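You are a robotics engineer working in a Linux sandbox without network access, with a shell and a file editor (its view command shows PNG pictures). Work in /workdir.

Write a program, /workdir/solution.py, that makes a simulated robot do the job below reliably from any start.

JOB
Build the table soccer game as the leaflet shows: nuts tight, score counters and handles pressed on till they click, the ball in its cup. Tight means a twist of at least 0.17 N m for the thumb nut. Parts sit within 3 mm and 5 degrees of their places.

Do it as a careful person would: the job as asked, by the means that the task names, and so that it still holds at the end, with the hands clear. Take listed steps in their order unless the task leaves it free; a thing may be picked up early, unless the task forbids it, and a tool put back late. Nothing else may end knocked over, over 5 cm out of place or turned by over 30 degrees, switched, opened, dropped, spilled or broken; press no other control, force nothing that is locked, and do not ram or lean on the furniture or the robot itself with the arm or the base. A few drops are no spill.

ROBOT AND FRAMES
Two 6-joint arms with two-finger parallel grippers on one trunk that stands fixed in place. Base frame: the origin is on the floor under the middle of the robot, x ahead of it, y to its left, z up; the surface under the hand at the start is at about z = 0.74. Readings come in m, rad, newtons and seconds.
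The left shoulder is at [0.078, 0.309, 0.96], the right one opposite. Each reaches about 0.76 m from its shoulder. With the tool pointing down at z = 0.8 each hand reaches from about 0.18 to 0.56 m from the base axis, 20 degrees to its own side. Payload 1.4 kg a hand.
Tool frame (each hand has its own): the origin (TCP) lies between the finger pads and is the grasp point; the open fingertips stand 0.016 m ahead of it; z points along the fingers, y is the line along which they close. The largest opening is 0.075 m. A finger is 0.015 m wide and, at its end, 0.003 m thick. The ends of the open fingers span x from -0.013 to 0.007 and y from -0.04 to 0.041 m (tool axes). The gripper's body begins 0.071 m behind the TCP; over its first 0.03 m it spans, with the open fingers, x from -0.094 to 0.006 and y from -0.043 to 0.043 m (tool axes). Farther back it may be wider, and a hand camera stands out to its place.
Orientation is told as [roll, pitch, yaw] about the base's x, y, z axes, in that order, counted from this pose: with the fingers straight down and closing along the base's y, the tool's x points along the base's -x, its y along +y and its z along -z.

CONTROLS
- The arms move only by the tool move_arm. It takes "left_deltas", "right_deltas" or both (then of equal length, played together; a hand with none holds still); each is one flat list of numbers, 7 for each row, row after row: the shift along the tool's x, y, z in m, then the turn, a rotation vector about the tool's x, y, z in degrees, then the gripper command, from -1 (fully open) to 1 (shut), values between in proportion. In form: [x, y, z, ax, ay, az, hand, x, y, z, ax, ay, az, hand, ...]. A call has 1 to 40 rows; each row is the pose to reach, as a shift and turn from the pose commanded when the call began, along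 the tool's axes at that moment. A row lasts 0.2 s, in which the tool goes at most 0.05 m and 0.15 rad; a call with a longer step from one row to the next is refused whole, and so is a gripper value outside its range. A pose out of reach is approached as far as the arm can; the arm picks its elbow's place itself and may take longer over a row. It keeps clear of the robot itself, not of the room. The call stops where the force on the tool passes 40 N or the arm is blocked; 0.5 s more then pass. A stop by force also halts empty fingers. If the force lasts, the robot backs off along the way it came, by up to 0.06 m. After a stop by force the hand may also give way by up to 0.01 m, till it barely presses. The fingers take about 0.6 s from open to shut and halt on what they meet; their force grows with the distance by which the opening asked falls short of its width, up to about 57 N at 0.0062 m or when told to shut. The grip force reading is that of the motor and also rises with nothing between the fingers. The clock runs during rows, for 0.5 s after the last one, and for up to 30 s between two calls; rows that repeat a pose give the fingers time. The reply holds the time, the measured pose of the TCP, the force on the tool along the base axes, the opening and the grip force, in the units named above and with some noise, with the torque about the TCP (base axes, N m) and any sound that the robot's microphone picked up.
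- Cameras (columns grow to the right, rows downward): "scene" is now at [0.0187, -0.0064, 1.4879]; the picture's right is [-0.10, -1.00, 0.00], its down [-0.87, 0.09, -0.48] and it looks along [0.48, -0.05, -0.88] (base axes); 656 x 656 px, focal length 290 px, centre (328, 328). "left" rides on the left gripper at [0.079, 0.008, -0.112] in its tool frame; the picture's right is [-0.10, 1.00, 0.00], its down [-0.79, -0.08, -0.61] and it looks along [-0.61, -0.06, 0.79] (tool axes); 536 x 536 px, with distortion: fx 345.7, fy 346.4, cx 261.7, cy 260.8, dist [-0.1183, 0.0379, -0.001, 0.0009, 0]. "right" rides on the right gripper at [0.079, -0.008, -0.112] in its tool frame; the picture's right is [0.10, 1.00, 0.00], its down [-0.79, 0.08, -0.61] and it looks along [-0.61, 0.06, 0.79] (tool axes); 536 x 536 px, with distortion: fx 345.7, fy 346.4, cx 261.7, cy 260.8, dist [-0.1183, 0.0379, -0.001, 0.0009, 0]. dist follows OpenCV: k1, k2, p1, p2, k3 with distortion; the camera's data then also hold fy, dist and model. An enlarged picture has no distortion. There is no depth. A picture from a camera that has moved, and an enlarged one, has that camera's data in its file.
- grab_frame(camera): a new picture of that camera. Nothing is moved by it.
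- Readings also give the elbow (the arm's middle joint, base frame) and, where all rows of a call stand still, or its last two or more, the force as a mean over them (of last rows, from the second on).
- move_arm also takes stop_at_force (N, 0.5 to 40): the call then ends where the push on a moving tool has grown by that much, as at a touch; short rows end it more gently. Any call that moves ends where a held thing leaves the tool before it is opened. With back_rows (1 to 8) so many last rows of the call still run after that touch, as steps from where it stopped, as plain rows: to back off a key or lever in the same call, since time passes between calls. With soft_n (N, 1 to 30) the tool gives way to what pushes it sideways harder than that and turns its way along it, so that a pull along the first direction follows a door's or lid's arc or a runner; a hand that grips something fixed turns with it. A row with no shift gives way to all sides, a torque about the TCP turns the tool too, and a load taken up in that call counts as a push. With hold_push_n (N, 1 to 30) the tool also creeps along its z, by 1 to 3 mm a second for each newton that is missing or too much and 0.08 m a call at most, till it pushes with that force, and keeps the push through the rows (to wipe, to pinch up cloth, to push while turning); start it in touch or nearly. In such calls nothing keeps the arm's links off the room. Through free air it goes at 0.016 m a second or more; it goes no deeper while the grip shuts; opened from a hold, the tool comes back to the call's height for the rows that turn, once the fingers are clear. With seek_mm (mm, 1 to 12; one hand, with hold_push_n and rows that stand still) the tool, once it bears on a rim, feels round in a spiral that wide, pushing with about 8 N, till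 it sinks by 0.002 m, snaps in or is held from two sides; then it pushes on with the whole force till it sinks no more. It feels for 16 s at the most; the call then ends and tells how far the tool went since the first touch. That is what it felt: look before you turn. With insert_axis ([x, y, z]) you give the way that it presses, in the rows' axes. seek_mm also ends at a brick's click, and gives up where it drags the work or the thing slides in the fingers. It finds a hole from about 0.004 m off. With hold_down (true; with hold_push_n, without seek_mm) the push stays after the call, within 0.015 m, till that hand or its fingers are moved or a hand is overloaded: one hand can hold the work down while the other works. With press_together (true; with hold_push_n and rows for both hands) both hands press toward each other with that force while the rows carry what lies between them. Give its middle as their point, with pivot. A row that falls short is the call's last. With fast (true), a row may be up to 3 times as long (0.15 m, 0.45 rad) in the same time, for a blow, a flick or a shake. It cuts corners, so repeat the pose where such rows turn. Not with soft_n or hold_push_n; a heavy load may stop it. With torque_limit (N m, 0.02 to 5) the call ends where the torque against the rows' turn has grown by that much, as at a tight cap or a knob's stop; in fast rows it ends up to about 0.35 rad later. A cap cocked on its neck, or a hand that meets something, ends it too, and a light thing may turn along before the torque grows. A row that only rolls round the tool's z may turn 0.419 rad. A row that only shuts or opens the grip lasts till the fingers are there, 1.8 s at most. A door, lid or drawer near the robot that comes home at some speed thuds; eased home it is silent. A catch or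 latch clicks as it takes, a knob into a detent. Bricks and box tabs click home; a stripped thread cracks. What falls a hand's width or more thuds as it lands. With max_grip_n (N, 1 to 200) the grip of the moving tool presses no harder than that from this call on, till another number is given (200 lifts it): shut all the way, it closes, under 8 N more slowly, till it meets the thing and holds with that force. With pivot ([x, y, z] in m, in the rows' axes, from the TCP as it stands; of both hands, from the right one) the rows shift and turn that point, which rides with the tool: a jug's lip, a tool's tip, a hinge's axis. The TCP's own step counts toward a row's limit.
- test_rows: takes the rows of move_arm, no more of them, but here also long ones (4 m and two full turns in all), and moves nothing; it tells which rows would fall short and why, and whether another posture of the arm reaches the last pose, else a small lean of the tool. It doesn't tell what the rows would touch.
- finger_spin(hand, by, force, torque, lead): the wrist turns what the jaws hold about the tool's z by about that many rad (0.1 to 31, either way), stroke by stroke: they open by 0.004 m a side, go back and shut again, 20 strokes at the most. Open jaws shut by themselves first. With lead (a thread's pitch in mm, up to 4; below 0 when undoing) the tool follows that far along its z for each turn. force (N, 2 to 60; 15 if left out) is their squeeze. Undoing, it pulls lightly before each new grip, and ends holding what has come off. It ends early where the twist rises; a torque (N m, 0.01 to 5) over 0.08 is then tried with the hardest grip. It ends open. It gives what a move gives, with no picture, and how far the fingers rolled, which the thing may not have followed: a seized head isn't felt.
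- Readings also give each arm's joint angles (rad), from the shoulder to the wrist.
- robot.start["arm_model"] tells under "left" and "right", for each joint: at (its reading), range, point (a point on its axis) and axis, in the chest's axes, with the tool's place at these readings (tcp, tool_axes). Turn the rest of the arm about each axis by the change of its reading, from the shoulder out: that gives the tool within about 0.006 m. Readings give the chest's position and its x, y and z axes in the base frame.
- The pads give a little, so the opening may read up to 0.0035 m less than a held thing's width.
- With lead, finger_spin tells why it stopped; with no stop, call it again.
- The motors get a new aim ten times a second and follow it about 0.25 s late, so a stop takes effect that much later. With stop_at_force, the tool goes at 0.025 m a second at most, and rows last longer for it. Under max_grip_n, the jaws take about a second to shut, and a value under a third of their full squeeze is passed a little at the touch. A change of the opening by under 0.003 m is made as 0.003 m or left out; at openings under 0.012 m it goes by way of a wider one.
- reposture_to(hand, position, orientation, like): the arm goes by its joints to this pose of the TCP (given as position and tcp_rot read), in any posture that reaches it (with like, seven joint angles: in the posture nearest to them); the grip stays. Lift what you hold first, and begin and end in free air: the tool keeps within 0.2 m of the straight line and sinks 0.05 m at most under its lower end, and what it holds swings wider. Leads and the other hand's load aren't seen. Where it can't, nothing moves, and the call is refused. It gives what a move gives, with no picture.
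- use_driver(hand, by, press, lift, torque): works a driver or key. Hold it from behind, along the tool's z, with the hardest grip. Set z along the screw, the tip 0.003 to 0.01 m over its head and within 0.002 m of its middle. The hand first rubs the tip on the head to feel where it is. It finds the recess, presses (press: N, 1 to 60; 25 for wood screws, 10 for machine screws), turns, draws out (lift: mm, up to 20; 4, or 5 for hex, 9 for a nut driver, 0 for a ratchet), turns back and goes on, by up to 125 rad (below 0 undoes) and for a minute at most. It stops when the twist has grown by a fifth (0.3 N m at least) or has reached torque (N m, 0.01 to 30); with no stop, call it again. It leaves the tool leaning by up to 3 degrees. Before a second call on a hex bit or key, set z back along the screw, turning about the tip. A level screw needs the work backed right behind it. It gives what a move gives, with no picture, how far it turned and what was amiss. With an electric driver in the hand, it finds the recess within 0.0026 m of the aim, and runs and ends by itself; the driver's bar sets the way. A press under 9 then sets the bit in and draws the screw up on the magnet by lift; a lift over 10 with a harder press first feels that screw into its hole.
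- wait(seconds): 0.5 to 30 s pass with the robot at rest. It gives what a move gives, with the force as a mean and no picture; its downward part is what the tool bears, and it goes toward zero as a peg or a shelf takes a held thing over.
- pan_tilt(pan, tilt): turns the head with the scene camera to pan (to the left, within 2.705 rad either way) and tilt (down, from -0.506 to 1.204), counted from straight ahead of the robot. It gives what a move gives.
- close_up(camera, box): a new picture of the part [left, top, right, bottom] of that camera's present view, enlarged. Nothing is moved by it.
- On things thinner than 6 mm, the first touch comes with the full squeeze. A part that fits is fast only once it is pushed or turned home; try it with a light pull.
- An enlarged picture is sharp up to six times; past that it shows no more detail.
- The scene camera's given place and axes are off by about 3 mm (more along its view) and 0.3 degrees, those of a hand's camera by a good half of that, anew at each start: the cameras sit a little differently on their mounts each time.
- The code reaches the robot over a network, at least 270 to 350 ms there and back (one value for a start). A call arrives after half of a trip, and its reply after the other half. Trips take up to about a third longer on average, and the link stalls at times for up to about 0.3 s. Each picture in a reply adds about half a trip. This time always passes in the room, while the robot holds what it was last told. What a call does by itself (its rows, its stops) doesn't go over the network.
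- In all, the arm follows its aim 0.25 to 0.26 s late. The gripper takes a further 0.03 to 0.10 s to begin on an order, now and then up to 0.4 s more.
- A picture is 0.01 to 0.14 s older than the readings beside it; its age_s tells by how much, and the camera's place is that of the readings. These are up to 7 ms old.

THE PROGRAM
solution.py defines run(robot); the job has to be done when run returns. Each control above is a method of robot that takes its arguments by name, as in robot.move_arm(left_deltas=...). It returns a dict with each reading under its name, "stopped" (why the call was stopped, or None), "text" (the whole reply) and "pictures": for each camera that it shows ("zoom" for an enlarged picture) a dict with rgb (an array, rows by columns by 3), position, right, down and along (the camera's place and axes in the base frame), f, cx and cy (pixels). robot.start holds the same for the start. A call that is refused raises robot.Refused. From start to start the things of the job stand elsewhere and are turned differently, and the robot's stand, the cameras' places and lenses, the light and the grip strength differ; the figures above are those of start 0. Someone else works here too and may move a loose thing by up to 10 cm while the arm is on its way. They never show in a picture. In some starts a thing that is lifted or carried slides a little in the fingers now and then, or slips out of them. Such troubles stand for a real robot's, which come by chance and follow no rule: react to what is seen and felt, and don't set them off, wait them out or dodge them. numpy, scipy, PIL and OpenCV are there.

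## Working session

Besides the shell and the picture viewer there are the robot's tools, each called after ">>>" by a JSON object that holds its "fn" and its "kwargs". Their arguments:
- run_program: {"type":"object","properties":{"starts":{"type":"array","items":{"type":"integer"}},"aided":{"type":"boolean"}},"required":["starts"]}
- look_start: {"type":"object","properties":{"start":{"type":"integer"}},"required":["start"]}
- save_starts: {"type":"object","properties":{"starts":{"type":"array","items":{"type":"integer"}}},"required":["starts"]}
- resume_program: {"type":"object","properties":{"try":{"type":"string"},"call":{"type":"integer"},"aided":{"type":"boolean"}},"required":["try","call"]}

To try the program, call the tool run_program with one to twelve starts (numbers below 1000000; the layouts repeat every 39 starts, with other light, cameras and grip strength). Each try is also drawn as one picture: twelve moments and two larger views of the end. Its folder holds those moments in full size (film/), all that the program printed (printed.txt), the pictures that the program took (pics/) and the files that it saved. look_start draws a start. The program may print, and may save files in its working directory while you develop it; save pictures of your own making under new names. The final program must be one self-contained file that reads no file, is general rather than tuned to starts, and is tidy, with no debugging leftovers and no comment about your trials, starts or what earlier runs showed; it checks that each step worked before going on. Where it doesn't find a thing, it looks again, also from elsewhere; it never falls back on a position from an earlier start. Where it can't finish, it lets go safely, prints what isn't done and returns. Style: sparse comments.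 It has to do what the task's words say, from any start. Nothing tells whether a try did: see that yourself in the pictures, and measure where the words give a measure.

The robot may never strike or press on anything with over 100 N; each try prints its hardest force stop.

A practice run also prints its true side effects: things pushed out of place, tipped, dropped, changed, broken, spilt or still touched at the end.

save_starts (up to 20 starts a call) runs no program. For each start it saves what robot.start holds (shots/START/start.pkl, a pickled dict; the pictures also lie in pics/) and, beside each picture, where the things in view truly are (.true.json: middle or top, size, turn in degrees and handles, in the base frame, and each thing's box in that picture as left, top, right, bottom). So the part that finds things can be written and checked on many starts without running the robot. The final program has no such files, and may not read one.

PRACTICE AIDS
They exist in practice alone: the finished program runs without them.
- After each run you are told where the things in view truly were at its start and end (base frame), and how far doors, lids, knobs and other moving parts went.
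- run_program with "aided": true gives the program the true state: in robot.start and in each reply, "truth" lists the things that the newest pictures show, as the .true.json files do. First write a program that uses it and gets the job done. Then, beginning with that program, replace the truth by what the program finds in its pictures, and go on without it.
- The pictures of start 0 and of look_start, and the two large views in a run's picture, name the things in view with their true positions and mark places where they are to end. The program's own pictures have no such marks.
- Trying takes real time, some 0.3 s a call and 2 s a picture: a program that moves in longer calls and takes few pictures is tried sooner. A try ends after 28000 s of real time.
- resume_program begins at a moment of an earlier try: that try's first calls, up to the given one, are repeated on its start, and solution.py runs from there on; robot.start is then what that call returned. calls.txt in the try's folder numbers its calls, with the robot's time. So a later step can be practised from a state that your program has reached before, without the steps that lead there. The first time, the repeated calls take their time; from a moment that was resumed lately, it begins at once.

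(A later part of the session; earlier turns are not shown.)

```bash
cd /workdir && tail -c +1400 src/c_tints.py; cat src/d_fit.py
```

```text
.25) * above(rg, 0.2, 0.1) * above(light, 120, 40)


def wood(c):
    rg, gb, light = ratios(c)
    hue = below(np.abs(rg - 0.17), 0.2, 0.05) * below(np.abs(gb - 0.24), 0.23, 0.05) * above(gb - rg, -0.06, 0.04)
    return hue * above(light, 85, 20)


def bare(raw, levelled):
    (rg, gb, light), (raw_rg, raw_gb, raw_light) = ratios(levelled), ratios(raw)
    return (np.abs(rg - 0.2) < 0.1) & (np.abs(gb - 0.28) < 0.15) & (light > 115) & (raw_rg + raw_gb > 0.23) & (raw_light > 90)




# ---------------------------------------------------------------- fitting models to pictures

class View:
    """A picture without distortion, its camera's pose and what hides things in it.

    Its colours are scaled so that the table, seen between the known things, has one shade all over.
    """

    def __init__(self, picture, pose, screens=(), known=()):
        self.f = picture["f"]
        self.centre = np.array([picture["cx"], picture["cy"]]) - 0.5
        self.size = np.array(picture["rgb"].shape[1::-1])
        self.pose = pose
        self.screens = [(body, inv(pose) @ T, grow) for body, T, grow in screens]
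        self.open = ~self.shadow(screens)
        image = cv2.GaussianBlur(picture["rgb"].astype(np.float32), (0, 0), 0.7)
        small, free = (cv2.resize(np.float32(a), None, fx=1 / 8, fy=1 / 8, interpolation=cv2.INTER_AREA)
                       for a in (image, self.open & ~self.shadow(known)))
        likely = weight = (wood(small) * (free > 0.99))[..., None]
        blur = min(0.005 * self.f / max(pose[2, 3] - TABLE, 0.1), 25)
        for _ in range(3):
            ground = cv2.GaussianBlur(small * weight, (0, 0), blur) + 0.005 * WOOD
            ground /= cv2.GaussianBlur(weight, (0, 0), blur)[..., None] + 0.005
            weight = likely * np.exp(-np.sum((np.log((small + 6) / (ground + 6)) / 0.2) ** 2, 2, keepdims=True))
        self.image = np.uint8(np.clip(image * cv2.resize(WOOD / ground, tuple(self.size)) + 0.5, 0, 255))
        self.bare = bare(image, self.image)

    def pixels(self, P):
        q = put(inv(self.pose), P)
        return q[..., :2] / np.maximum(q[..., 2:], 1e-3) * self.f + self.centre

    def rays(self, uv):
        d = (np.asarray(uv, float) - self.centre) / self.f
        return np.concatenate([d, np.ones_like(d[..., :1])], -1) @ self.pose[:3, :3].T

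    def on_level(self, uv, z):
        d, eye = self.rays(uv), self.pose[:3, 3]
        return eye + d * ((z - eye[2]) / np.minimum(d[..., 2:], -1e-3))

    def shows(self, P, others=(), border=3):
        uv = self.pixels(P)
        ok = np.all((uv > border) & (uv < self.size - 1 - border), 1)
        for body, T, grow in [*((body, self.pose @ T, grow) for body, T, grow in self.screens), *others]:
            Ti = inv(T)
            if ok.any():
                ok[ok] = ~body.hides(put(Ti, P[ok]), put(Ti, self.pose[:3, 3]), grow)
        return ok

    def sample(self, uv):
        grid = np.float32(uv).reshape(len(uv), -1, 2)
        out = cv2.remap(self.image, grid, None, cv2.INTER_LINEAR, borderMode=cv2.BORDER_REPLICATE)
        return np.float32(out).reshape(uv.shape[:-1] + (-1,))

    def likeness(self, kind, T, others):
        """How much of what can be seen of a thing's main patch has its colour."""
        P = put(T, kind.dots)
        P = P[self.shows(P, others)]
        return kind.patches[0][0](self.sample(self.pixels(P))).sum() / (len(P) + 1) if len(P) else 0.0

    def shadow(self, bodies):
        """Which pixels are covered by these bodies, each grown by its margin."""
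        mask = np.zeros(self.size[::-1], np.uint8)
        for body, T, grow in bodies:
            for solid in body.solids:
                q = put(inv(self.pose) @ T, solid.reshape(-1, 3))
                if q[:, 2].max() > 0.02:
                    uv = np.clip(q[:, :2] / np.maximum(q[:, 2:], 0.02) * self.f + self.centre, -3000, 3000)
                    hull = cv2.convexHull(np.int32(uv * 8))
                    cv2.fillConvexPoly(mask, hull, 1, shift=3)
                    if grow > 0:
                        width = 2 * grow * self.f / max(q[:, 2].mean(), 0.05)
                        cv2.polylines(mask, [hull], True, 1, int(width) + 1, shift=3)
        return mask > 0

    def from_above(self, values, level):
        """Pixel values laid out on the table's grid, as if they lay at this height."""
        lens = np.array([[self.f, 0, self.centre[0]], [0, self.f, self.centre[1]], [0, 0, 1]])
        grid = np.array([[0, CELL, CORNER[0]], [CELL, 0, CORNER[1]], [0, 0, TABLE + level], [0, 0, 1]])
        H = lens @ inv(self.pose)[:3] @ grid
        return cv2.warpPerspective(np.float32(values), H, GRID[::-1], flags=cv2.INTER_LINEAR | cv2.WARP_INVERSE_MAP)

    def sharpness(self, P):
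        """How well points on the table show: about 1 from straight above at 0.3 m, 0 if behind or far."""
        d = np.float32(P - self.pose[:3, 3])
        far = norm(d, axis=-1)
        return (d @ self.pose[:3, 2] > 0.03) * (d[..., 2] / far) ** 2 * (0.3 / np.maximum(far, 0.2)) ** 2 * (far < 0.65)


def edge_samples(view, body, T, others):
    """Visible edge samples: index, pixel, outward normal, outline flag, pixels per step of the body."""
    i, rim = body.seen(put(inv(T), view.pose[:3, 3]))
    ok = view.shows(put(T, body.p[i]), others)
    i, rim = i[ok], rim[ok]
    C = inv(view.pose) @ T
    q, d = put(C, body.p[i]), body.dir[i] @ C[:3, :3].T
    along = d[:, :2] - q[:, :2] / q[:, 2:] * d[:, 2:]
    n = unit(along)[:, ::-1] * [1, -1]
    g = np.c_[n, -np.sum(n * q[:, :2], 1) / q[:, 2]] * (view.f / q[:, 2:]) @ C[:3, :3]
    side = np.where(np.sum(g * (body.n1[i] + body.n2[i]), 1) < 0, -1, 1)[:, None]
    n, g = n * side, g * side
    span = norm(along, axis=1) * body.length[i] * view.f / q[:, 2]
    uv = q[:, :2] / q[:, 2:] * view.f + view.centre
    return i, uv, n, rim, np.c_[g, np.cross(body.p[i], g)], np.minimum(span / 6, 1)


def edge_candidates(view, uv, n, stripe, rim, reach, tint, trust):
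    """The likeliest edge places along each normal, and their strengths from 0 to 1."""
    s = np.arange(-reach - 4, reach + 5)
    grid = uv[:, None, None] + s[:, None, None] * n[:, None, None] + \
        np.array([-1.5, 0, 1.5])[:, None] * (n[:, ::-1] * [1, -1])[:, None, None]
    patch = view.sample(grid)
    line = patch.mean(2)
    across = norm(patch[:, 4:-4, 2] - patch[:, 4:-4, 0], axis=-1) / 1.5
    strength = norm(line[:, 5:-3] - line[:, 3:-5], axis=-1)
    if stripe.any():
        pale = line[stripe].min(2)
        strength[stripe] = 1.5 * (2 * pale[:, 4:-4] - pale[:, 7:-1] - pale[:, 1:-7]
                                  - np.abs(pale[:, 7:-1] - pale[:, 1:-7]) * 0.7)
    mid, before, after = strength[:, 1:-1], strength[:, :-2], strength[:, 2:]
    place = s[5:-5] + np.clip(0.5 * (before - after) / np.minimum(before + after - 2 * mid, -1e-3), -0.5, 0.5)
    net = np.maximum(mid - across[:, 1:-1] - 5, 0) * ((mid >= before) & (mid > after))
    power = net / (net + 25)
    if tint is not None:
        own = tint(line)
        inner, outer = own[:, 3:-7], own[:, 7:-3]
        power *= np.where(rim[:, None], (trust + (1 - trust) * inner) * (1 - 0.7 * outer), 0.5 * np.maximum(inner, outer))
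    best = np.argsort(-power, 1)[:, :5]
    return np.take_along_axis(place, best, 1), np.take_along_axis(power, best, 1)


class Fit:
    def __init__(self, pose, score=0.0, count=0.0, spread=None):
        self.pose, self.score, self.count = pose, score, count
        self.spread = np.eye(6) if spread is None else spread

    def doubt(self, point=(0, 0, 0)):
        """How far this point of the body may be off."""
        J = np.c_[np.eye(3), np.cross(np.eye(3), point).T]
        return np.sqrt(np.trace(J @ self.spread @ J.T))


def loose(mm, degrees):
    """A covariance of shifts and turns about a body's own axes."""
    return np.diag(np.r_[np.ones(3) * mm * MM, rad(np.ones(3) * degrees)] ** 2 + 1e-12)


def resting(T, mm, degrees, height=1.5, tilt=0.6):
    """The covariance of a body at T that may have slid and spun on the table."""
    R = np.kron(np.eye(2), T[:3, :3])
    return R.T @ loose([mm, mm, height], [tilt, tilt, degrees]) @ R


def fit(views, body, T0, spread, others=(), tint=None, trust=0.0, rounds=3):
    """The pose near T0 at which the body's edges best meet those in the pictures.

    With a tint, an outline that lacks it on its inner side counts only by the share given as trust.
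    """
    root = np.linalg.cholesky(spread + 1e-14 * np.eye(6))
    rng = np.random.default_rng(1)
    z = np.zeros(6)
    for k in range(rounds):
        T, found = nudge(T0, root @ z), []
        for view in views:
            i, uv, n, rim, J, weight = edge_samples(view, body, T, others)
            if len(i) < 6:
                continue
            J = J @ root
            reach = int(np.clip(2.5 * np.percentile(norm(J, axis=1), 80) + 3, 6, 48)) if k == 0 else 7
            weight = weight * np.where(body.kind[i] == 2, 2, 1)
            found.append((J, weight, *edge_candidates(view, uv, n, body.kind[i] == 2, rim, reach, tint, trust)))
        if not found:
            return Fit(T0, spread=spread)
        J, weight, place, power = (np.concatenate(a) for a in zip(*found))
        place = place + (J @ z)[:, None]

        def match(zs, blur):
            d = place - (zs @ J.T)[..., None]
            return power * np.exp(-0.5 * (d / blur) ** 2), d

        def merit(zs, blur):
            return match(zs, blur)[0].max(-1) @ weight - 0.5 * np.sum(zs ** 2, -1)

        def settle(z, blurs):
            for blur in blurs:
                like, d = match(z, blur)
                like = like / (like.sum(1, keepdims=True) + 0.15) * (weight * 0.5 / blur ** 2)[:, None]
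                H = J.T @ (J * like.sum(1)[:, None]) + np.eye(6)
                z = z + np.linalg.solve(H, J.T @ np.sum(like * d, 1) - z)
            return z, H

        if k == 0:
            wide = np.clip(np.median(norm(J, axis=1)) / 3, 1.5, 5)
            zs = np.r_[[z], rng.normal(size=(250, 6)) * 1.1]
            zs = np.r_[[z], zs[np.argsort(-merit(zs, wide))[:5]]]
            zs = np.array([settle(s, np.geomspace(wide, 1, 9))[0] for s in zs])
            z = zs[np.argmax(merit(zs, 1.2))]
        z, H = settle(z, (1.5, 1.0, 0.8, 0.7, 0.7))
    hit = np.minimum(match(z, 1.2)[0].max(1) / 0.4, 1)
    return Fit(nudge(T0, root @ z), hit @ weight / weight.sum(), hit @ weight, root @ np.linalg.inv(H) @ root.T)
```

```bash
cd /workdir && cat src/e_arm.py src/f_calib.py
```

```text
# ---------------------------------------------------------------- moving an arm

STIFFNESS = np.array([80.0, 80.0, 80.0, 10.0, 10.0, 10.0])
FRICTION = rad([[0.28, 0.6, 0.55, 0.3, 0.3, 0.3], [-0.28, -0.9, -0.6, -0.4, -0.3, -0.3]])
SAG = rad([0, 0.05, 0.05, 0.38, 0.38, 0.38])
USUAL = np.r_[np.zeros(13), rad(-0.85), -0.002, -0.002]
RUN_UP = rad([0.7, 1.0, 1.0, 1.0, 1.0, 1.0])
OPEN = 0.075
PAD = np.array([-0.005, 0, 0.012])
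LIMB = Body([box(-45, 300, -50, 50, -50, 80)], step=100)


def camera_pose(picture):
    u, _, v = np.linalg.svd(np.array([picture["right"], picture["down"], picture["along"]]).T)
    return frame(picture["position"], u @ v)


def roomy(side, T):
    """Whether the hand and its camera keep away from the robot's own body."""
    points = T @ np.array([[0, 0.09, -0.0443], [0, 0, 0], [0, -0.115, -0.17], [1, 1, 1]])
    x, y = points[..., 0, :], points[..., 1, :]
    return np.all((np.hypot(x - BASE[side][0], y - BASE[side][1]) > 0.15) & (x > 0.15), -1)


class Arm:
    """One arm. Poses are true ones; q holds joint readings, and aim the joint angles last commanded.

    errors: six joint offsets, the camera's shift and turn, the base's tilt and height, the wrist's offset.
    """

    def __init__(self, robot, side):
        self.robot, self.side = robot, side
        self.errors = USUAL
        self.friction = FRICTION.copy()
        self.opening = OPEN
        self.lens = robot.start["pictures"][side]
        self.read(robot.start)
        self.aim, self.exact = self.q, False
        self.mount = inv(links(side, self.q)[2]) @ camera_pose(self.lens)

    def read(self, reply):
        R = Rotation.from_euler("xyz", reply[self.side + "_tcp_rot"]).as_matrix() @ DOWN
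        self.q = joints(self.side, frame(reply[self.side + "_position"], R))
        self.width = reply[self.side + "_grip_width"]
        self.reply = reply

    def bend(self, q):
        return self.errors[:6] + SAG * weight_torques(*links(self.side, q))

    @property
    def footing(self):
        return frame(BASE[self.side] + Z * self.errors[14], turn([*self.errors[12:14], 0])) @ frame(-BASE[self.side])

    def pose_at(self, q):
        axes, _, T = links(self.side, q + self.bend(q))
        return self.footing @ shifted(T, axes[4] * self.errors[15])

    def reading_for(self, T):
        T = inv(self.footing) @ T
        axes = links(self.side, joints(self.side, T))[0]
        q = joints(self.side, shifted(T, -axes[4] * self.errors[15]))
        return q - self.bend(q - self.errors[:6])

    def slack(self, T):
        """How far the nearest joint stays from its limit, in rad."""
        q = joints(self.side, inv(self.footing) @ T)
        straight = q[..., 2] - BEND - max(self.errors[2], 0)
        q = q - self.errors[:6]
        room = np.minimum(q - LOW, HIGH - q)
        room[..., 2] = np.minimum(0.4 * (straight - 0.1), HIGH[2] - q[..., 2])
        return room.min(-1)

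    @property
    def pose(self):
        return self.pose_at(self.q)

    @property
    def eye(self):
        return nudge(self.mount, self.errors[6:12])

    @property
    def hand(self):
        return hand_at(round(self.width / MM))

    def paced(self, path, pace=1.0):
        """Rows along a joint path that start and end gently."""
        poses = [links(self.side, q)[2] for q in path]
        steps = np.array([gap(a, b) for a, b in zip(poses, poses[1:])])
        cost = np.max([norm(steps[:, :3], axis=1) / 0.04, norm(steps[:, 3:], axis=1) / 0.115,
                       np.abs(np.diff(path, axis=0)).max(1) / 0.16], 0)
        s = np.r_[0, np.cumsum(cost / pace + 1e-9)]
        for n in itertools.count(2):
            speed = np.minimum(1, np.minimum(np.arange(1, n + 1) * 0.45, (np.arange(n, 0, -1) - 0.55) * 0.4))
            if speed.sum() >= s[-1]:
                at = np.cumsum(speed) * s[-1] / speed.sum()
                return list(np.array([np.interp(at, s, joint) for joint in np.transpose(path)]).T)

    def line(self, A, B, pace=1.0):
        step = np.r_[B[:3, 3] - A[:3, 3], rotvec(A[:3, :3].T @ B[:3, :3])]
        n = 2 + int(norm(step[:3]) / 0.02 + norm(step[3:]) / 0.1)
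        return self.paced([self.reading_for(frame(A[:3, 3] + t * step[:3], A[:3, :3] @ turn(t * step[3:])))
                           for t in np.linspace(0, 1, n)], pace)

    def leading(self, path):
        """Commands that run ahead of a path by what friction holds each joint back."""
        last, ahead, aims = self.q, np.clip(self.aim - self.q, *self.friction[::-1] * 1.3), []
        for q in path:
            moving = np.abs(q - last) > rad(0.04)
            ahead = np.where(moving, np.where(q > last, *self.friction), ahead)
            last = np.where(moving, q, last)
            aims.append(last + ahead)
        return aims

    def rows(self, aims):
        start = links(self.side, self.aim)[2]
        steps = np.array([gap(start, links(self.side, q)[2]) for q in aims])
        grip = np.full(len(aims), np.clip(1 - 2 * self.opening / OPEN, -1, 1))
        return np.c_[steps[:, :3], np.degrees(steps[:, 3:]), grip].ravel().tolist()

    def send(self, aims, **options):
        for i in range(0, len(aims), 40):
            self.read(self.robot.move_arm(**{self.side + "_deltas": self.rows(aims[i:i + 40])}, **options))
            self.aim = aims[i:i + 40][-1]
            if self.reply["stopped"] or "out of reach" in self.reply["text"]:
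                self.aim, self.exact = self.q, False
                return False
        return True

    def anchor(self):
        """Makes the commanded pose known again after a move that was cut short."""
        T = links(self.side, self.q)[2]
        try:
            reply = self.robot.reposture_to(
                hand=self.side, position=T[:3, 3].tolist(), like=self.reply[self.side + "_joint angles"],
                orientation=Rotation.from_matrix(T[:3, :3] @ DOWN).as_euler("xyz").tolist())
        except self.robot.Refused:
            return
        self.aim, self.exact = self.q, True
        self.read(reply)

    def effort(self, q, force):
        """How far the commands must lie beyond a posture for the fingertips to exert this force."""
        axes, at, T = links(self.side, q + self.bend(q))
        return np.sum(np.cross(put(T, PAD) - at, force) * axes, 1) / STIFFNESS

    def follow(self, path, rest=1, free=True, **options):
        before = ([self.q] * 3 + path)[-4]
        aims = self.leading(path)
        done = self.send(aims + aims[-1:] * rest, **options)
        if done and free and rest:
            slid = path[-1] - before
            for way, sign in enumerate((1, -1)):
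                seen = (sign * slid > rad(0.15)) & (sign * slid < rad(2.5))
                lag = FRICTION[way] + np.clip(self.aim - self.q - FRICTION[way], -rad(0.6), rad(0.6))
                self.friction[way] += 0.3 * seen * (lag - self.friction[way])
        return done

    def ramp(self, aim, rows=3, **options):
        """Shifts the commands evenly, in at least so many rows."""
        rows = max(rows, int(np.abs(aim - self.aim).max() / 0.04) + 1)
        return self.send(list(np.linspace(self.aim, aim, rows + 1)[1:]), **options)

    def relax(self):
        self.ramp(self.q, 2)

    def glide(self, T, pace=1.0, **options):
        return self.follow(self.line(self.pose, T, pace), **options)

    def peck(self, T, way, depth, back=0.009):
        """Draws back and comes up to a pose along a line, and on by a depth. Every joint comes from the
        same side each time, so that friction repeats itself."""
        steps = np.r_[np.linspace(-back, -0.002, 6), np.arange(-0.0005, depth, 0.0015), depth]
        path = np.array([self.reading_for(shifted(T, way * s)) for s in steps + min(depth, 0) * (steps < 0)])
        run = path[5] - path[0]
        extra = np.where(run < -rad(0.1), -1, 1) * np.maximum(RUN_UP - np.abs(run), 0)
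        path -= np.outer(np.clip(1 - np.arange(len(path)) / 5, 0, 1) ** 1.3, extra)
        clear = self.pose
        clear = shifted(clear, way * min((T[:3, 3] - clear[:3, 3]) @ way - back, 0))
        lead_in = self.paced([self.q, self.reading_for(clear), path[0]], 0.3)
        return self.follow(lead_in + list(path), 2, free=False)

    def grip(self, opening, **options):
        self.opening = opening
        return self.send([self.aim], **options)

    def lifted(self, T, rise):
        """This pose raised, and drawn toward the shoulder as far as the reach demands."""
        T = shifted(T, Z * rise)
        for _ in range(20):
            q = self.reading_for(T)
            if q[2] - BEND > 0.15 and q[3] < HIGH[3] - 0.02:
                break
            T = shifted(T, unit((BASE[self.side] - put(T, -HAND)) * [1, 1, 0]) * 0.004)
        return T

    def bulk(self):
        """The bodies that make up this arm where it stands."""
        axes, at, T = links(self.side, self.q + self.bend(self.q))
        limbs = [frame(a, np.transpose([unit(b - a), axes[1], np.cross(unit(b - a), axes[1])]))
                 for a, b in (at[1:3], at[2:4])]
        return [(self.hand, T, 8 * MM)] + [(LIMB, L, 8 * MM) for L in limbs]

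    def snap(self, points=None, margin=12):
        """An enlarged picture that takes in these points, or the whole view."""
        lens, size = self.lens, len(self.lens["rgb"])
        middle, half = np.full(2, size / 2), size / 2
        if points is not None:
            q = put(inv(self.pose @ self.eye), points)
            xy = np.clip(q[:, :2] / np.maximum(q[:, 2:], 0.01), -1, 1)
            r2 = np.sum(xy ** 2, 1, keepdims=True)
            uv = xy * (1 + lens["dist"][0] * r2 + lens["dist"][1] * r2 ** 2) * lens["f"] + [lens["cx"], lens["cy"]]
            low, high = np.clip(uv.min(0) - margin, 0, size), np.clip(uv.max(0) + margin, 0, size)
            half = max((high - low).max() / 2, size / 10)
            middle = np.clip((low + high) / 2, half, size - half)
        box = np.clip(np.r_[middle - half, middle + half], 0, size).round().tolist()
        picture = self.robot.close_up(camera=self.side, box=box)["pictures"]["zoom"]
        self.q = joints(self.side, camera_pose(picture) @ inv(self.mount))
        return picture

    def viewpoints(self, target, distance, slants=(0, 15, 30, 45, 55), yaws=range(-180, 180, 15)):
        """Tool poses from which the camera sees a point clear of the fingers, the handiest first."""
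        ray = np.array([-np.sin(rad(18)), 0, np.cos(rad(18))])
        R = np.array([turn(Z * rad(yaw)) @ turn(Y * rad(18 - slant)) @ DOWN for slant in slants for yaw in yaws])
        T = np.tile(np.eye(4), (len(R), 1, 1))
        T[:, :3, :3], T[:, :3, 3] = R, target - R @ (ray * distance + self.mount[:3, 3])
        cost = norm((joints(self.side, T) - self.q) * [1.5, 1, 1, 1, 1, 1], axis=1)
        cost += np.repeat(slants, len(yaws)) / 25
        T = T[np.argsort(cost)]
        return T[(self.slack(T) > 0.08) & roomy(self.side, T)]


# ---------------------------------------------------------------- calibration

PRIOR = np.r_[rad([0.8, 0.9, 1.2, 2.8, 2.8, 2.8]), 0.0015, 0.0015, 0.003, rad([0.2, 0.2, 0.2, 0.35, 0.45]), 0.003, 0.002]
ERRORS = len(PRIOR)
PLAY = rad([0.15, 0.08, 0.08, 0.12, 0.15, 0.15])


def sensitivity(arm, q, B):
    """How a pose B that is seen from this posture shifts and turns with each of the arm's errors."""
    axes, at, T = links(arm.side, q + arm.bend(q))
    R, eye = B[:3, :3], T @ arm.eye
    E = eye[:3, :3].T

    def turns(about, centres):
        return np.c_[np.cross(about, B[:3, 3] - centres) @ R, about @ R]

    def shifts(along):
        return np.c_[along @ R, np.zeros((len(along), 3))]

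    return np.r_[turns(axes, at), shifts(E), turns(E, eye[:3, 3]), turns(np.array([X, Y]), at[0]), shifts([Z, axes[4]])].T


class Calibration:
    """Each arm's joint offsets and camera mount, solved with the places of things that stand flat."""

    def __init__(self, arms):
        self.arms, self.places, self.sightings = list(arms), [], []
        self.spread = np.diag(np.tile(PRIOR, 2) ** 2)

    def landmark(self, T):
        self.places.append(np.array([T[0, 3], T[1, 3], yaw_of(T)]))
        self.spread = np.pad(self.spread, (0, 3))
        return len(self.places) - 1

    def pose(self, mark):
        return flat(*self.places[mark])

    def linear(self, arm, q, B, mark):
        A = np.zeros((6, len(self.spread)))
        k = ERRORS * self.arms.index(arm)
        A[:, k:k + ERRORS] = sensitivity(arm, q, B)
        if mark is not None:
            m = 2 * ERRORS + 3 * mark
            A[:3, m:m + 2], A[3:, m + 2] = -B[:2, :3].T, -B[2, :3]
        J = A[:, k:k + 6] * PLAY
        return A, J @ J.T + loose(0.15, 0.03)

    def doubt(self, view, B, mark=None):
        """The covariance of the pose at which a thing at B will appear in this view."""
        A, noise = self.linear(view.arm, view.q, B, mark)
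        return 2 * (A @ self.spread @ A.T + noise)

    def add(self, view, found, mark):
        self.sightings.append(dict(arm=view.arm, q=view.q, seen=inv(view.pose) @ found.pose,
                                   spread=4 * found.spread, mark=mark))
        for _ in range(4):
            x = np.concatenate([arm.errors for arm in self.arms] + self.places)
            H = np.diag(np.r_[np.tile(PRIOR, 2) ** -2.0, np.full(3 * len(self.places), 1e-2)])
            b = H @ np.r_[np.tile(USUAL, 2) - x[:2 * ERRORS], np.zeros(3 * len(self.places))]
            for s in self.sightings:
                arm = s["arm"]
                if "A" not in s or np.abs(arm.errors - s["errors"]).max() > 0.004:
                    B = arm.pose_at(s["q"]) @ arm.eye @ s["seen"]
                    A, noise = self.linear(arm, s["q"], B, s["mark"])
                    s.update(A=A, W=np.linalg.inv(noise + s["spread"]), x=x, errors=arm.errors, new="A" not in s,
                             miss=gap(self.pose(s["mark"]), B))
                A, n = s["A"], len(s["x"])
                miss = s["miss"] + A @ (x[:n] - s["x"])
                W = s["W"] / (1 if s.pop("new", False) else 1 + miss @ s["W"] @ miss / 25)
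                H[:n, :n] += A.T @ W @ A
                b[:n] -= A.T @ W @ miss
            self.spread = np.linalg.inv(H)
            step = self.spread @ b
            x = x + step
            self.arms[0].errors, self.arms[1].errors, places = np.split(x, [ERRORS, 2 * ERRORS])
            self.places = list(places.reshape(-1, 3))
            if np.abs(step).max() < 2e-4:
                break
```

```bash
cd /workdir && cat src/g_find.py src/h_scene.py
```

```text
# ---------------------------------------------------------------- finding things by colour

class Chart:
    """The table from above: what some views agree on, apart from what known things cover in them."""

    def __init__(self, views, known=()):
        self.views, self.known = views, known
        self.free = [view.open & ~view.shadow(known) for view in views]
        self.layers = {}

    def layer(self, tint=None, level=0.0):
        """How much of each cell has this colour at this height; with no colour, how much is bare."""
        if (tint, level) not in self.layers:
            total, seen = np.zeros((2, *GRID), np.float32)
            for view, free in zip(self.views, self.free):
                weight = view.sharpness(GROUND[::5, ::5] + [2 * CELL, 2 * CELL, 0])
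                weight = cv2.resize(np.float32(weight), GRID[::-1])
                total += weight * view.from_above((tint(view.image) if tint else view.bare) * free, level)
                seen += weight * view.from_above(free, level)
            self.layers[tint, level] = total / (seen + 0.02)
        return self.layers[tint, level]

    def spot(self, kind, rests=None, least=0.4, count=6):
        """Rough poses, the best first, at which a kind's colours show."""
        found = []
        for rest in range(len(kind.rests)) if rests is None else rests:
            plans = [self.layer(tint, level) for tint, level, _ in kind.stencils(rest, 0.0)]
            at = np.argwhere(sum(plans) > 0.5)
            if len(at) < 12:
                continue
            low, high = np.maximum(at.min(0) - 20, 0), at.max(0) + 20
            plans = [plan[low[0]:high[0], low[1]:high[1]] for plan in plans]
            yaws = kind.headings(rest)
            scores = np.array([sum(cv2.filter2D(plan, -1, stencil, borderType=cv2.BORDER_CONSTANT)
                                   for plan, (*_, stencil) in zip(plans, kind.stencils(rest, yaw))) for yaw in yaws])
            best = scores.max(0)
            for i, j in np.argwhere((best > least) & (best == cv2.dilate(best, np.ones((13, 13))))):
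                pose = flat(*CELLS[low[0] + i, low[1] + j], yaws[scores[:, i, j].argmax()]) @ kind.rests[rest]
                found.append((best[i, j], pose))
        return sorted(found, key=lambda f: -f[0])[:count]

    def clearest(self, kind, T, count=3):
        P = put(T, kind.body.p[::7])
        worth = []
        for view, free in zip(self.views, self.free):
            u, v = np.int32(np.clip(view.pixels(P), -1, view.size)).T + 1
            worth.append(np.mean(np.pad(free, 1)[v, u] * view.sharpness(P)))
        return [i for i in np.argsort(worth)[::-1][:count] if worth[i] > 0.15 * max(worth)]

    def examine(self, kind, T):
        """The fitted pose, and from 0 to 1 how well edges and colour bear it out."""
        chosen = self.clearest(kind, T)
        found = fit([self.views[i] for i in chosen], kind.body, T, resting(T, 4, 6 * (kind.yaws > 1)), self.known, kind.tint)
        both = either = 1e-6
        for i in chosen:
            view = self.views[i]
            near = view.shadow([(kind.body, found.pose, 5 * MM)]) & self.free[i]
            own, tinted = view.shadow([(kind.body, found.pose, 0)])[near], kind.patches[0][0](view.image[near])
            both, either = both + own @ tinted, either + np.maximum(own, tinted).sum()
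        return found, both / either


def find_landmark(view, kind, others=()):
    """The case or the full rack, in a picture whose camera may be some degrees off."""
    best = Fit(None)
    for _, T in Chart([view]).spot(kind, least=0.2, count=3):
        sight = T[:3, :3].T @ (T[:3, 3] - view.pose[:3, 3])
        spread = loose(4, 3.5)
        spread[:3, :3] += np.outer(sight, sight) * 0.04 ** 2
        found = fit([view], kind.body, T, spread, others, rounds=2)
        found = fit([view], kind.body, found.pose, spread / 2, others)
        best = max(best, found, key=lambda f: f.score * (f.count > 100))
        if best.score > 0.65:
            break
    return best


# ---------------------------------------------------------------- the scene

CRUISE = TABLE + 0.11
PARK = {"left": frame((0.28, 0.42, 0.97), DOWN), "right": frame((0.28, -0.42, 0.97), DOWN)}
REACH = np.minimum(*(norm(CELLS - base[:2], axis=2) for base in BASE.values()))


class Trouble(Exception):
    pass


def cells(P):
    return tuple(np.moveaxis(np.clip(np.rint((P[..., :2] - CORNER) / CELL).astype(int), 0, np.array(GRID) - 1), -1, 0))


def footprint(bodies):
    mask = np.zeros(GRID, np.uint8)
    for body, T, *_ in bodies:
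        cv2.fillConvexPoly(mask, cv2.convexHull(np.int32((put(T, body.corners)[:, 1::-1] - CORNER[::-1]) / CELL + 0.5)), 1)
    return mask > 0


def distance_from(mask):
    return cv2.distanceTransform(np.uint8(~mask), cv2.DIST_L2, 5) * CELL


class Thing:
    """A body whose pose is kept relative to what carries it: a hand, another thing or nothing."""

    def __init__(self, kind, pose, base=None):
        self.kind, self.body = kind, kind.body
        self.move(pose, base)
        self.faced = kind not in (GOAL, HANDLE)

    def move(self, pose, base=None):
        self.base, self.local = base, pose if base is None else inv(base.pose) @ pose

    @property
    def pose(self):
        return self.local if self.base is None else self.base.pose @ self.local

    def box(self, margin=0.0):
        return put(self.pose, list(itertools.product(*zip(self.body.low - margin, self.body.high + margin))))


class Room:
    """What a hand or a part could run into."""

    def __init__(self, things, heights):
        self.things, self.heights = [(t.body, inv(t.pose), t.box(0.02)) for t in things], heights
        self.points = np.concatenate([put(t.pose, t.body.p) for t in things])

    def around(self, body, T):
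        """The clearance of a body, up to 0.02 m, from all but the table."""
        P = put(T, np.r_[body.p, body.corners])
        tall = self.heights[cells(P)]
        least = np.min(P[:, 2] - TABLE - tall, initial=0.02, where=tall > 0)
        for other, back, bounds in self.things:
            near = P[np.all((P > bounds.min(0)) & (P < bounds.max(0)), 1)]
            if len(near):
                least = min(least, other.distance(put(back, near)).min())
        near = put(inv(T), self.points[self.points[:, 2] > P[:, 2].min() - 0.01])
        near = near[np.all((near > body.low - 0.02) & (near < body.high + 0.02), 1)]
        return min(least, body.distance(near).min()) if len(near) else least


class Scene:
    """What is known of the table, and the ways to move over it and learn more."""

    def __init__(self, robot):
        self.arms = self.left, self.right = Arm(robot, "left"), Arm(robot, "right")
        self.calibration = Calibration(self.arms)
        self.things, self.album = [], []
        self.table = (CELLS[..., 0] > 0.15) & (np.abs(CELLS[..., 1]) < 0.62)
        self.heights = np.float32((CELLS[..., 0] > 0.7) | (CELLS[..., 1] > 0.52)) * 0.22

    def other(self, arm):
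        return self.right if arm is self.left else self.left

    def bodies(self, *but):
        return [(thing.body, thing.pose, 2 * MM) for thing in self.things if thing not in but]

    def room(self, *but):
        return Room([thing for thing in self.things if thing not in but], self.heights)

    def look(self, arm, points=None):
        picture = arm.snap(points)
        screens = [(hand_at(round(arm.width / MM), False), arm.pose, 2 * MM), *self.other(arm).bulk()]
        view = View(picture, arm.pose @ arm.eye, screens, self.bodies())
        view.arm, view.q = arm, arm.q
        return view

    def headroom(self, T, points):
        """How far these points of the tool stay above the cruising height and above all that is tall."""
        P = put(T, points)
        return (P[:, 2] - np.maximum(CRUISE, TABLE + self.heights[cells(P)] + 0.02)).min()

    def travel(self, arm, T, rest=2):
        """Up, across and down to a pose, with the other arm out of the way."""
        if T is not PARK[arm.side]:
            self.park(self.other(arm))
        load = [put(thing.local, thing.body.p[::5]) for thing in self.things if thing.base is arm]
        points = np.concatenate([arm.hand.corners, arm.hand.p[::3], *load])

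        def raised(T):
            return arm.lifted(T, max(-self.headroom(T, points), 0))

        if not arm.exact:
            arm.glide(raised(arm.pose))
            arm.anchor()
        A, A2, B2 = arm.pose, raised(arm.pose), raised(T)
        path = arm.paced([arm.reading_for(raised(arm.pose_at(q))) for q in np.linspace(*map(arm.reading_for, (A2, B2)), 12)])
        if norm(gap(A, A2)) > 0.003:
            path = arm.line(A, A2) + path
        if norm(gap(T, B2)) > 0.003:
            path += arm.line(B2, T)
        if not arm.follow(path, rest=rest):
            raise Trouble("a move was cut short")

    def park(self, arm):
        if norm(gap(arm.pose, PARK[arm.side])[:3]) > 0.05:
            self.travel(arm, PARK[arm.side], rest=0)

    # ------------------------------------------------------------ the first survey

    def discover(self, arm, kind, places):
        """Looks for a landmark from here, and then over each of these places."""
        for place in [None, *places]:
            if place is not None:
                self.travel(arm, arm.viewpoints(np.array([*place, TABLE]), 0.36, (15, 30))[0])
            view = self.look(arm)
            self.album.append(view)
            found = find_landmark(view, kind)
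            if found.score > 0.6 and found.count > 250:
                thing = Thing(kind, found.pose)
                thing.mark = self.calibration.landmark(found.pose)
                self.things.append(thing)
                self.sighted(view, found, thing)
                return thing
        raise Trouble(f"the {kind.name} was not found")

    def sighted(self, view, found, landmark):
        self.calibration.add(view, found, landmark.mark)
        for thing in self.things:
            thing.move(self.calibration.pose(thing.mark))
        for view in self.album:
            view.pose = view.arm.pose_at(view.q) @ view.arm.eye

    def calibrate(self, arm, count):
        """Looks at the landmarks from the postures that tell most about the arm's errors."""
        calibration, done = self.calibration, []
        for _ in range(count):
            offers = []
            for thing, (distance, x) in itertools.product(self.things, ((0.25, -0.08), (0.3, 0.04), (0.38, 0), (0.45, 0))):
                for T in arm.viewpoints(thing.pose[:3, 3] + [x, 0, 0.03], distance, (0, 20, 40, 55), range(-180, 180, 30)):
                    q = arm.reading_for(T)
                    if self.headroom(T, arm.hand.corners) > 0.03 and all(np.abs(q - p).max() > 0.35 for p in done):
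                        A, noise = calibration.linear(arm, q, thing.pose, thing.mark)
                        news = np.linalg.solve(noise + loose(0.3, 0.1), A @ calibration.spread @ A.T)
                        offers.append((np.linalg.slogdet(np.eye(6) + news)[1] - 0.6 * np.abs(q - arm.q).max(), T, thing))
            if not offers:
                return
            _, T, thing = max(offers, key=lambda offer: offer[0])
            self.travel(arm, T)
            done.append(arm.q)
            view = self.look(arm)
            self.album.append(view)
            found = fit([view], thing.body, thing.pose, calibration.doubt(view, thing.pose, thing.mark))
            if found.score < 0.62:
                found = max(found, find_landmark(view, thing.kind), key=lambda f: f.score)
            if found.score > 0.6 and found.count > 150:
                self.sighted(view, found, thing)

    def sweep(self, arm, wanted, most, before=(), distance=0.31):
        """Yields views that between them cover the wanted cells, as far as this arm can see them."""
        def covered(eye):
            q = put(inv(eye), P)
            far, (x, y) = norm(q, axis=1), q[:, :2].T / np.abs(q[:, 2])
            return (q[:, 2] > 0) & (np.abs(x) < 0.7) & (y > -0.72) & (y < -0.08) & (far < 0.47) & (eye[2, 3] - TABLE > 0.62 * far)

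        P = GROUND[::8, ::8][wanted[::8, ::8]]
        enough = min(12, 0.15 * len(P))
        for view in before:
            P = P[~covered(view.pose)]
        targets = np.unique(np.round(P / 0.1), axis=0) * [0.1, 0.1, 0] + Z * TABLE
        T = np.array([T for p in targets for T in arm.viewpoints(p, distance, (5, 25, 40), range(-180, 180, 45))
                      if self.headroom(T, arm.hand.corners) > 0.01])
        covers = np.array([covered(t @ arm.eye) for t in T])
        for _ in range(most if len(T) else 0):
            best = np.argmax(covers.sum(1) / (1.5 + np.abs(joints(arm.side, T) - arm.q).max(1)))
            if covers[best].sum() <= enough:
                return
            arm.opening = OPEN
            self.travel(arm, T[best])
            covers = covers[:, ~covers[best]]
            yield self.look(arm)

    def survey(self):
        wanted = self.table & (REACH < 0.76)
        self.park(self.left)
        self.case = self.discover(self.right, CASE, [(0.45, -0.15), (0.45, -0.35), (0.45, 0)])
        self.calibrate(self.right, 7)
        self.album += self.sweep(self.right, wanted & (CELLS[..., 1] < 0), 8, self.album)
        self.park(self.right)
        rack = self.discover(self.left, FULL_RACK, [(0.42, 0.42), (0.58, 0.42), (0.45, 0.2)])
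        self.calibrate(self.left, 9)
        self.album += self.sweep(self.left, wanted, 8, self.album)
        self.rack = Thing(RACK, rack.pose)
        self.things = [self.case, self.rack]
        self.things += [Thing(kind, rack.pose @ frame(np.array([x, 0, 45]) * MM), self.rack) for kind, x in zip(RODS, RACKED)]
        chart = Chart(self.album, self.bodies())
        self.map_table(chart)
        self.collect(chart, LOOSE, [0])
        self.map_heights(chart)

    def map_table(self, chart):
        clear = cv2.morphologyEx(np.uint8(chart.layer() > 0.7), cv2.MORPH_OPEN, np.ones((7, 7)))
        taken = footprint(self.bodies())
        labels = cv2.connectedComponents(clear | (distance_from(taken) < 0.015), connectivity=4)[1]
        top = np.isin(labels, labels[taken]) & (clear > 0)
        self.table = cv2.fillConvexPoly(np.zeros(GRID, np.uint8), cv2.convexHull(np.argwhere(top)[:, ::-1].copy()), 1) > 0

    def map_heights(self, chart):
        """Carves the space over unexplained cells wherever a view looked through it at the bare table."""
        x, y = np.moveaxis(CELLS, -1, 0)
        margins = (x > 0.64) & (y > -0.45) | (x > 0.28) & (y > self.rack.pose[1, 3])
        solid = margins & (chart.layer() < 0.4) & (distance_from(footprint(self.bodies())) > 0.03)
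        through = [cv2.erode(np.uint8(view.bare & free), np.ones((5, 5))) for view, free in zip(chart.views, chart.free)]
        heights = np.zeros(GRID, np.float32)
        for level in np.arange(0.02, 0.25, 0.02):
            for view, mask in zip(chart.views, through):
                if view.pose[2, 3] > TABLE + level + 0.03:
                    ahead = (GROUND + Z * level - view.pose[:3, 3]) @ view.pose[:3, 2] > 0.03
                    solid &= ~(ahead & (view.from_above(mask, level) > 0.9))
            heights[cv2.morphologyEx(np.uint8(solid), cv2.MORPH_OPEN, np.ones((5, 5))) > 0] = level + 0.02
        self.heights = cv2.dilate(heights, np.ones((7, 7)))

    def collect(self, chart, wanted, rests=None):
        """Adds, of each kind, up to so many things that the chart shows and that are not yet known."""
        offers, added = [], []
        allowed = distance_from(self.table) < 0.01
        for kind, count in wanted.items():
            for likeness, T in chart.spot(kind, rests, count=count + 16):
                if allowed[cells(T[:3, 3])]:
                    found, overlap = chart.examine(kind, T)
                    if found.score > 0.3 and overlap > 0.5:
                        offers.append((likeness * found.score * overlap, Thing(kind, kind.settled(found.pose))))
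        for worth, thing in sorted(offers, key=lambda offer: -offer[0]):
            own = footprint([(thing.body, thing.pose)])
            shared = (own & footprint([(t.body, t.pose) for t in added])).sum() / own.sum()
            if worth > 0.12 and shared < 0.25 and sum(t.kind is thing.kind for t in added) < wanted[thing.kind]:
                added.append(thing)
                log("found", thing.kind.name, thing.pose[:2, 3] * 1000, round(np.degrees(yaw_of(thing.pose))), round(worth, 2))
        self.things += added
        return added
```

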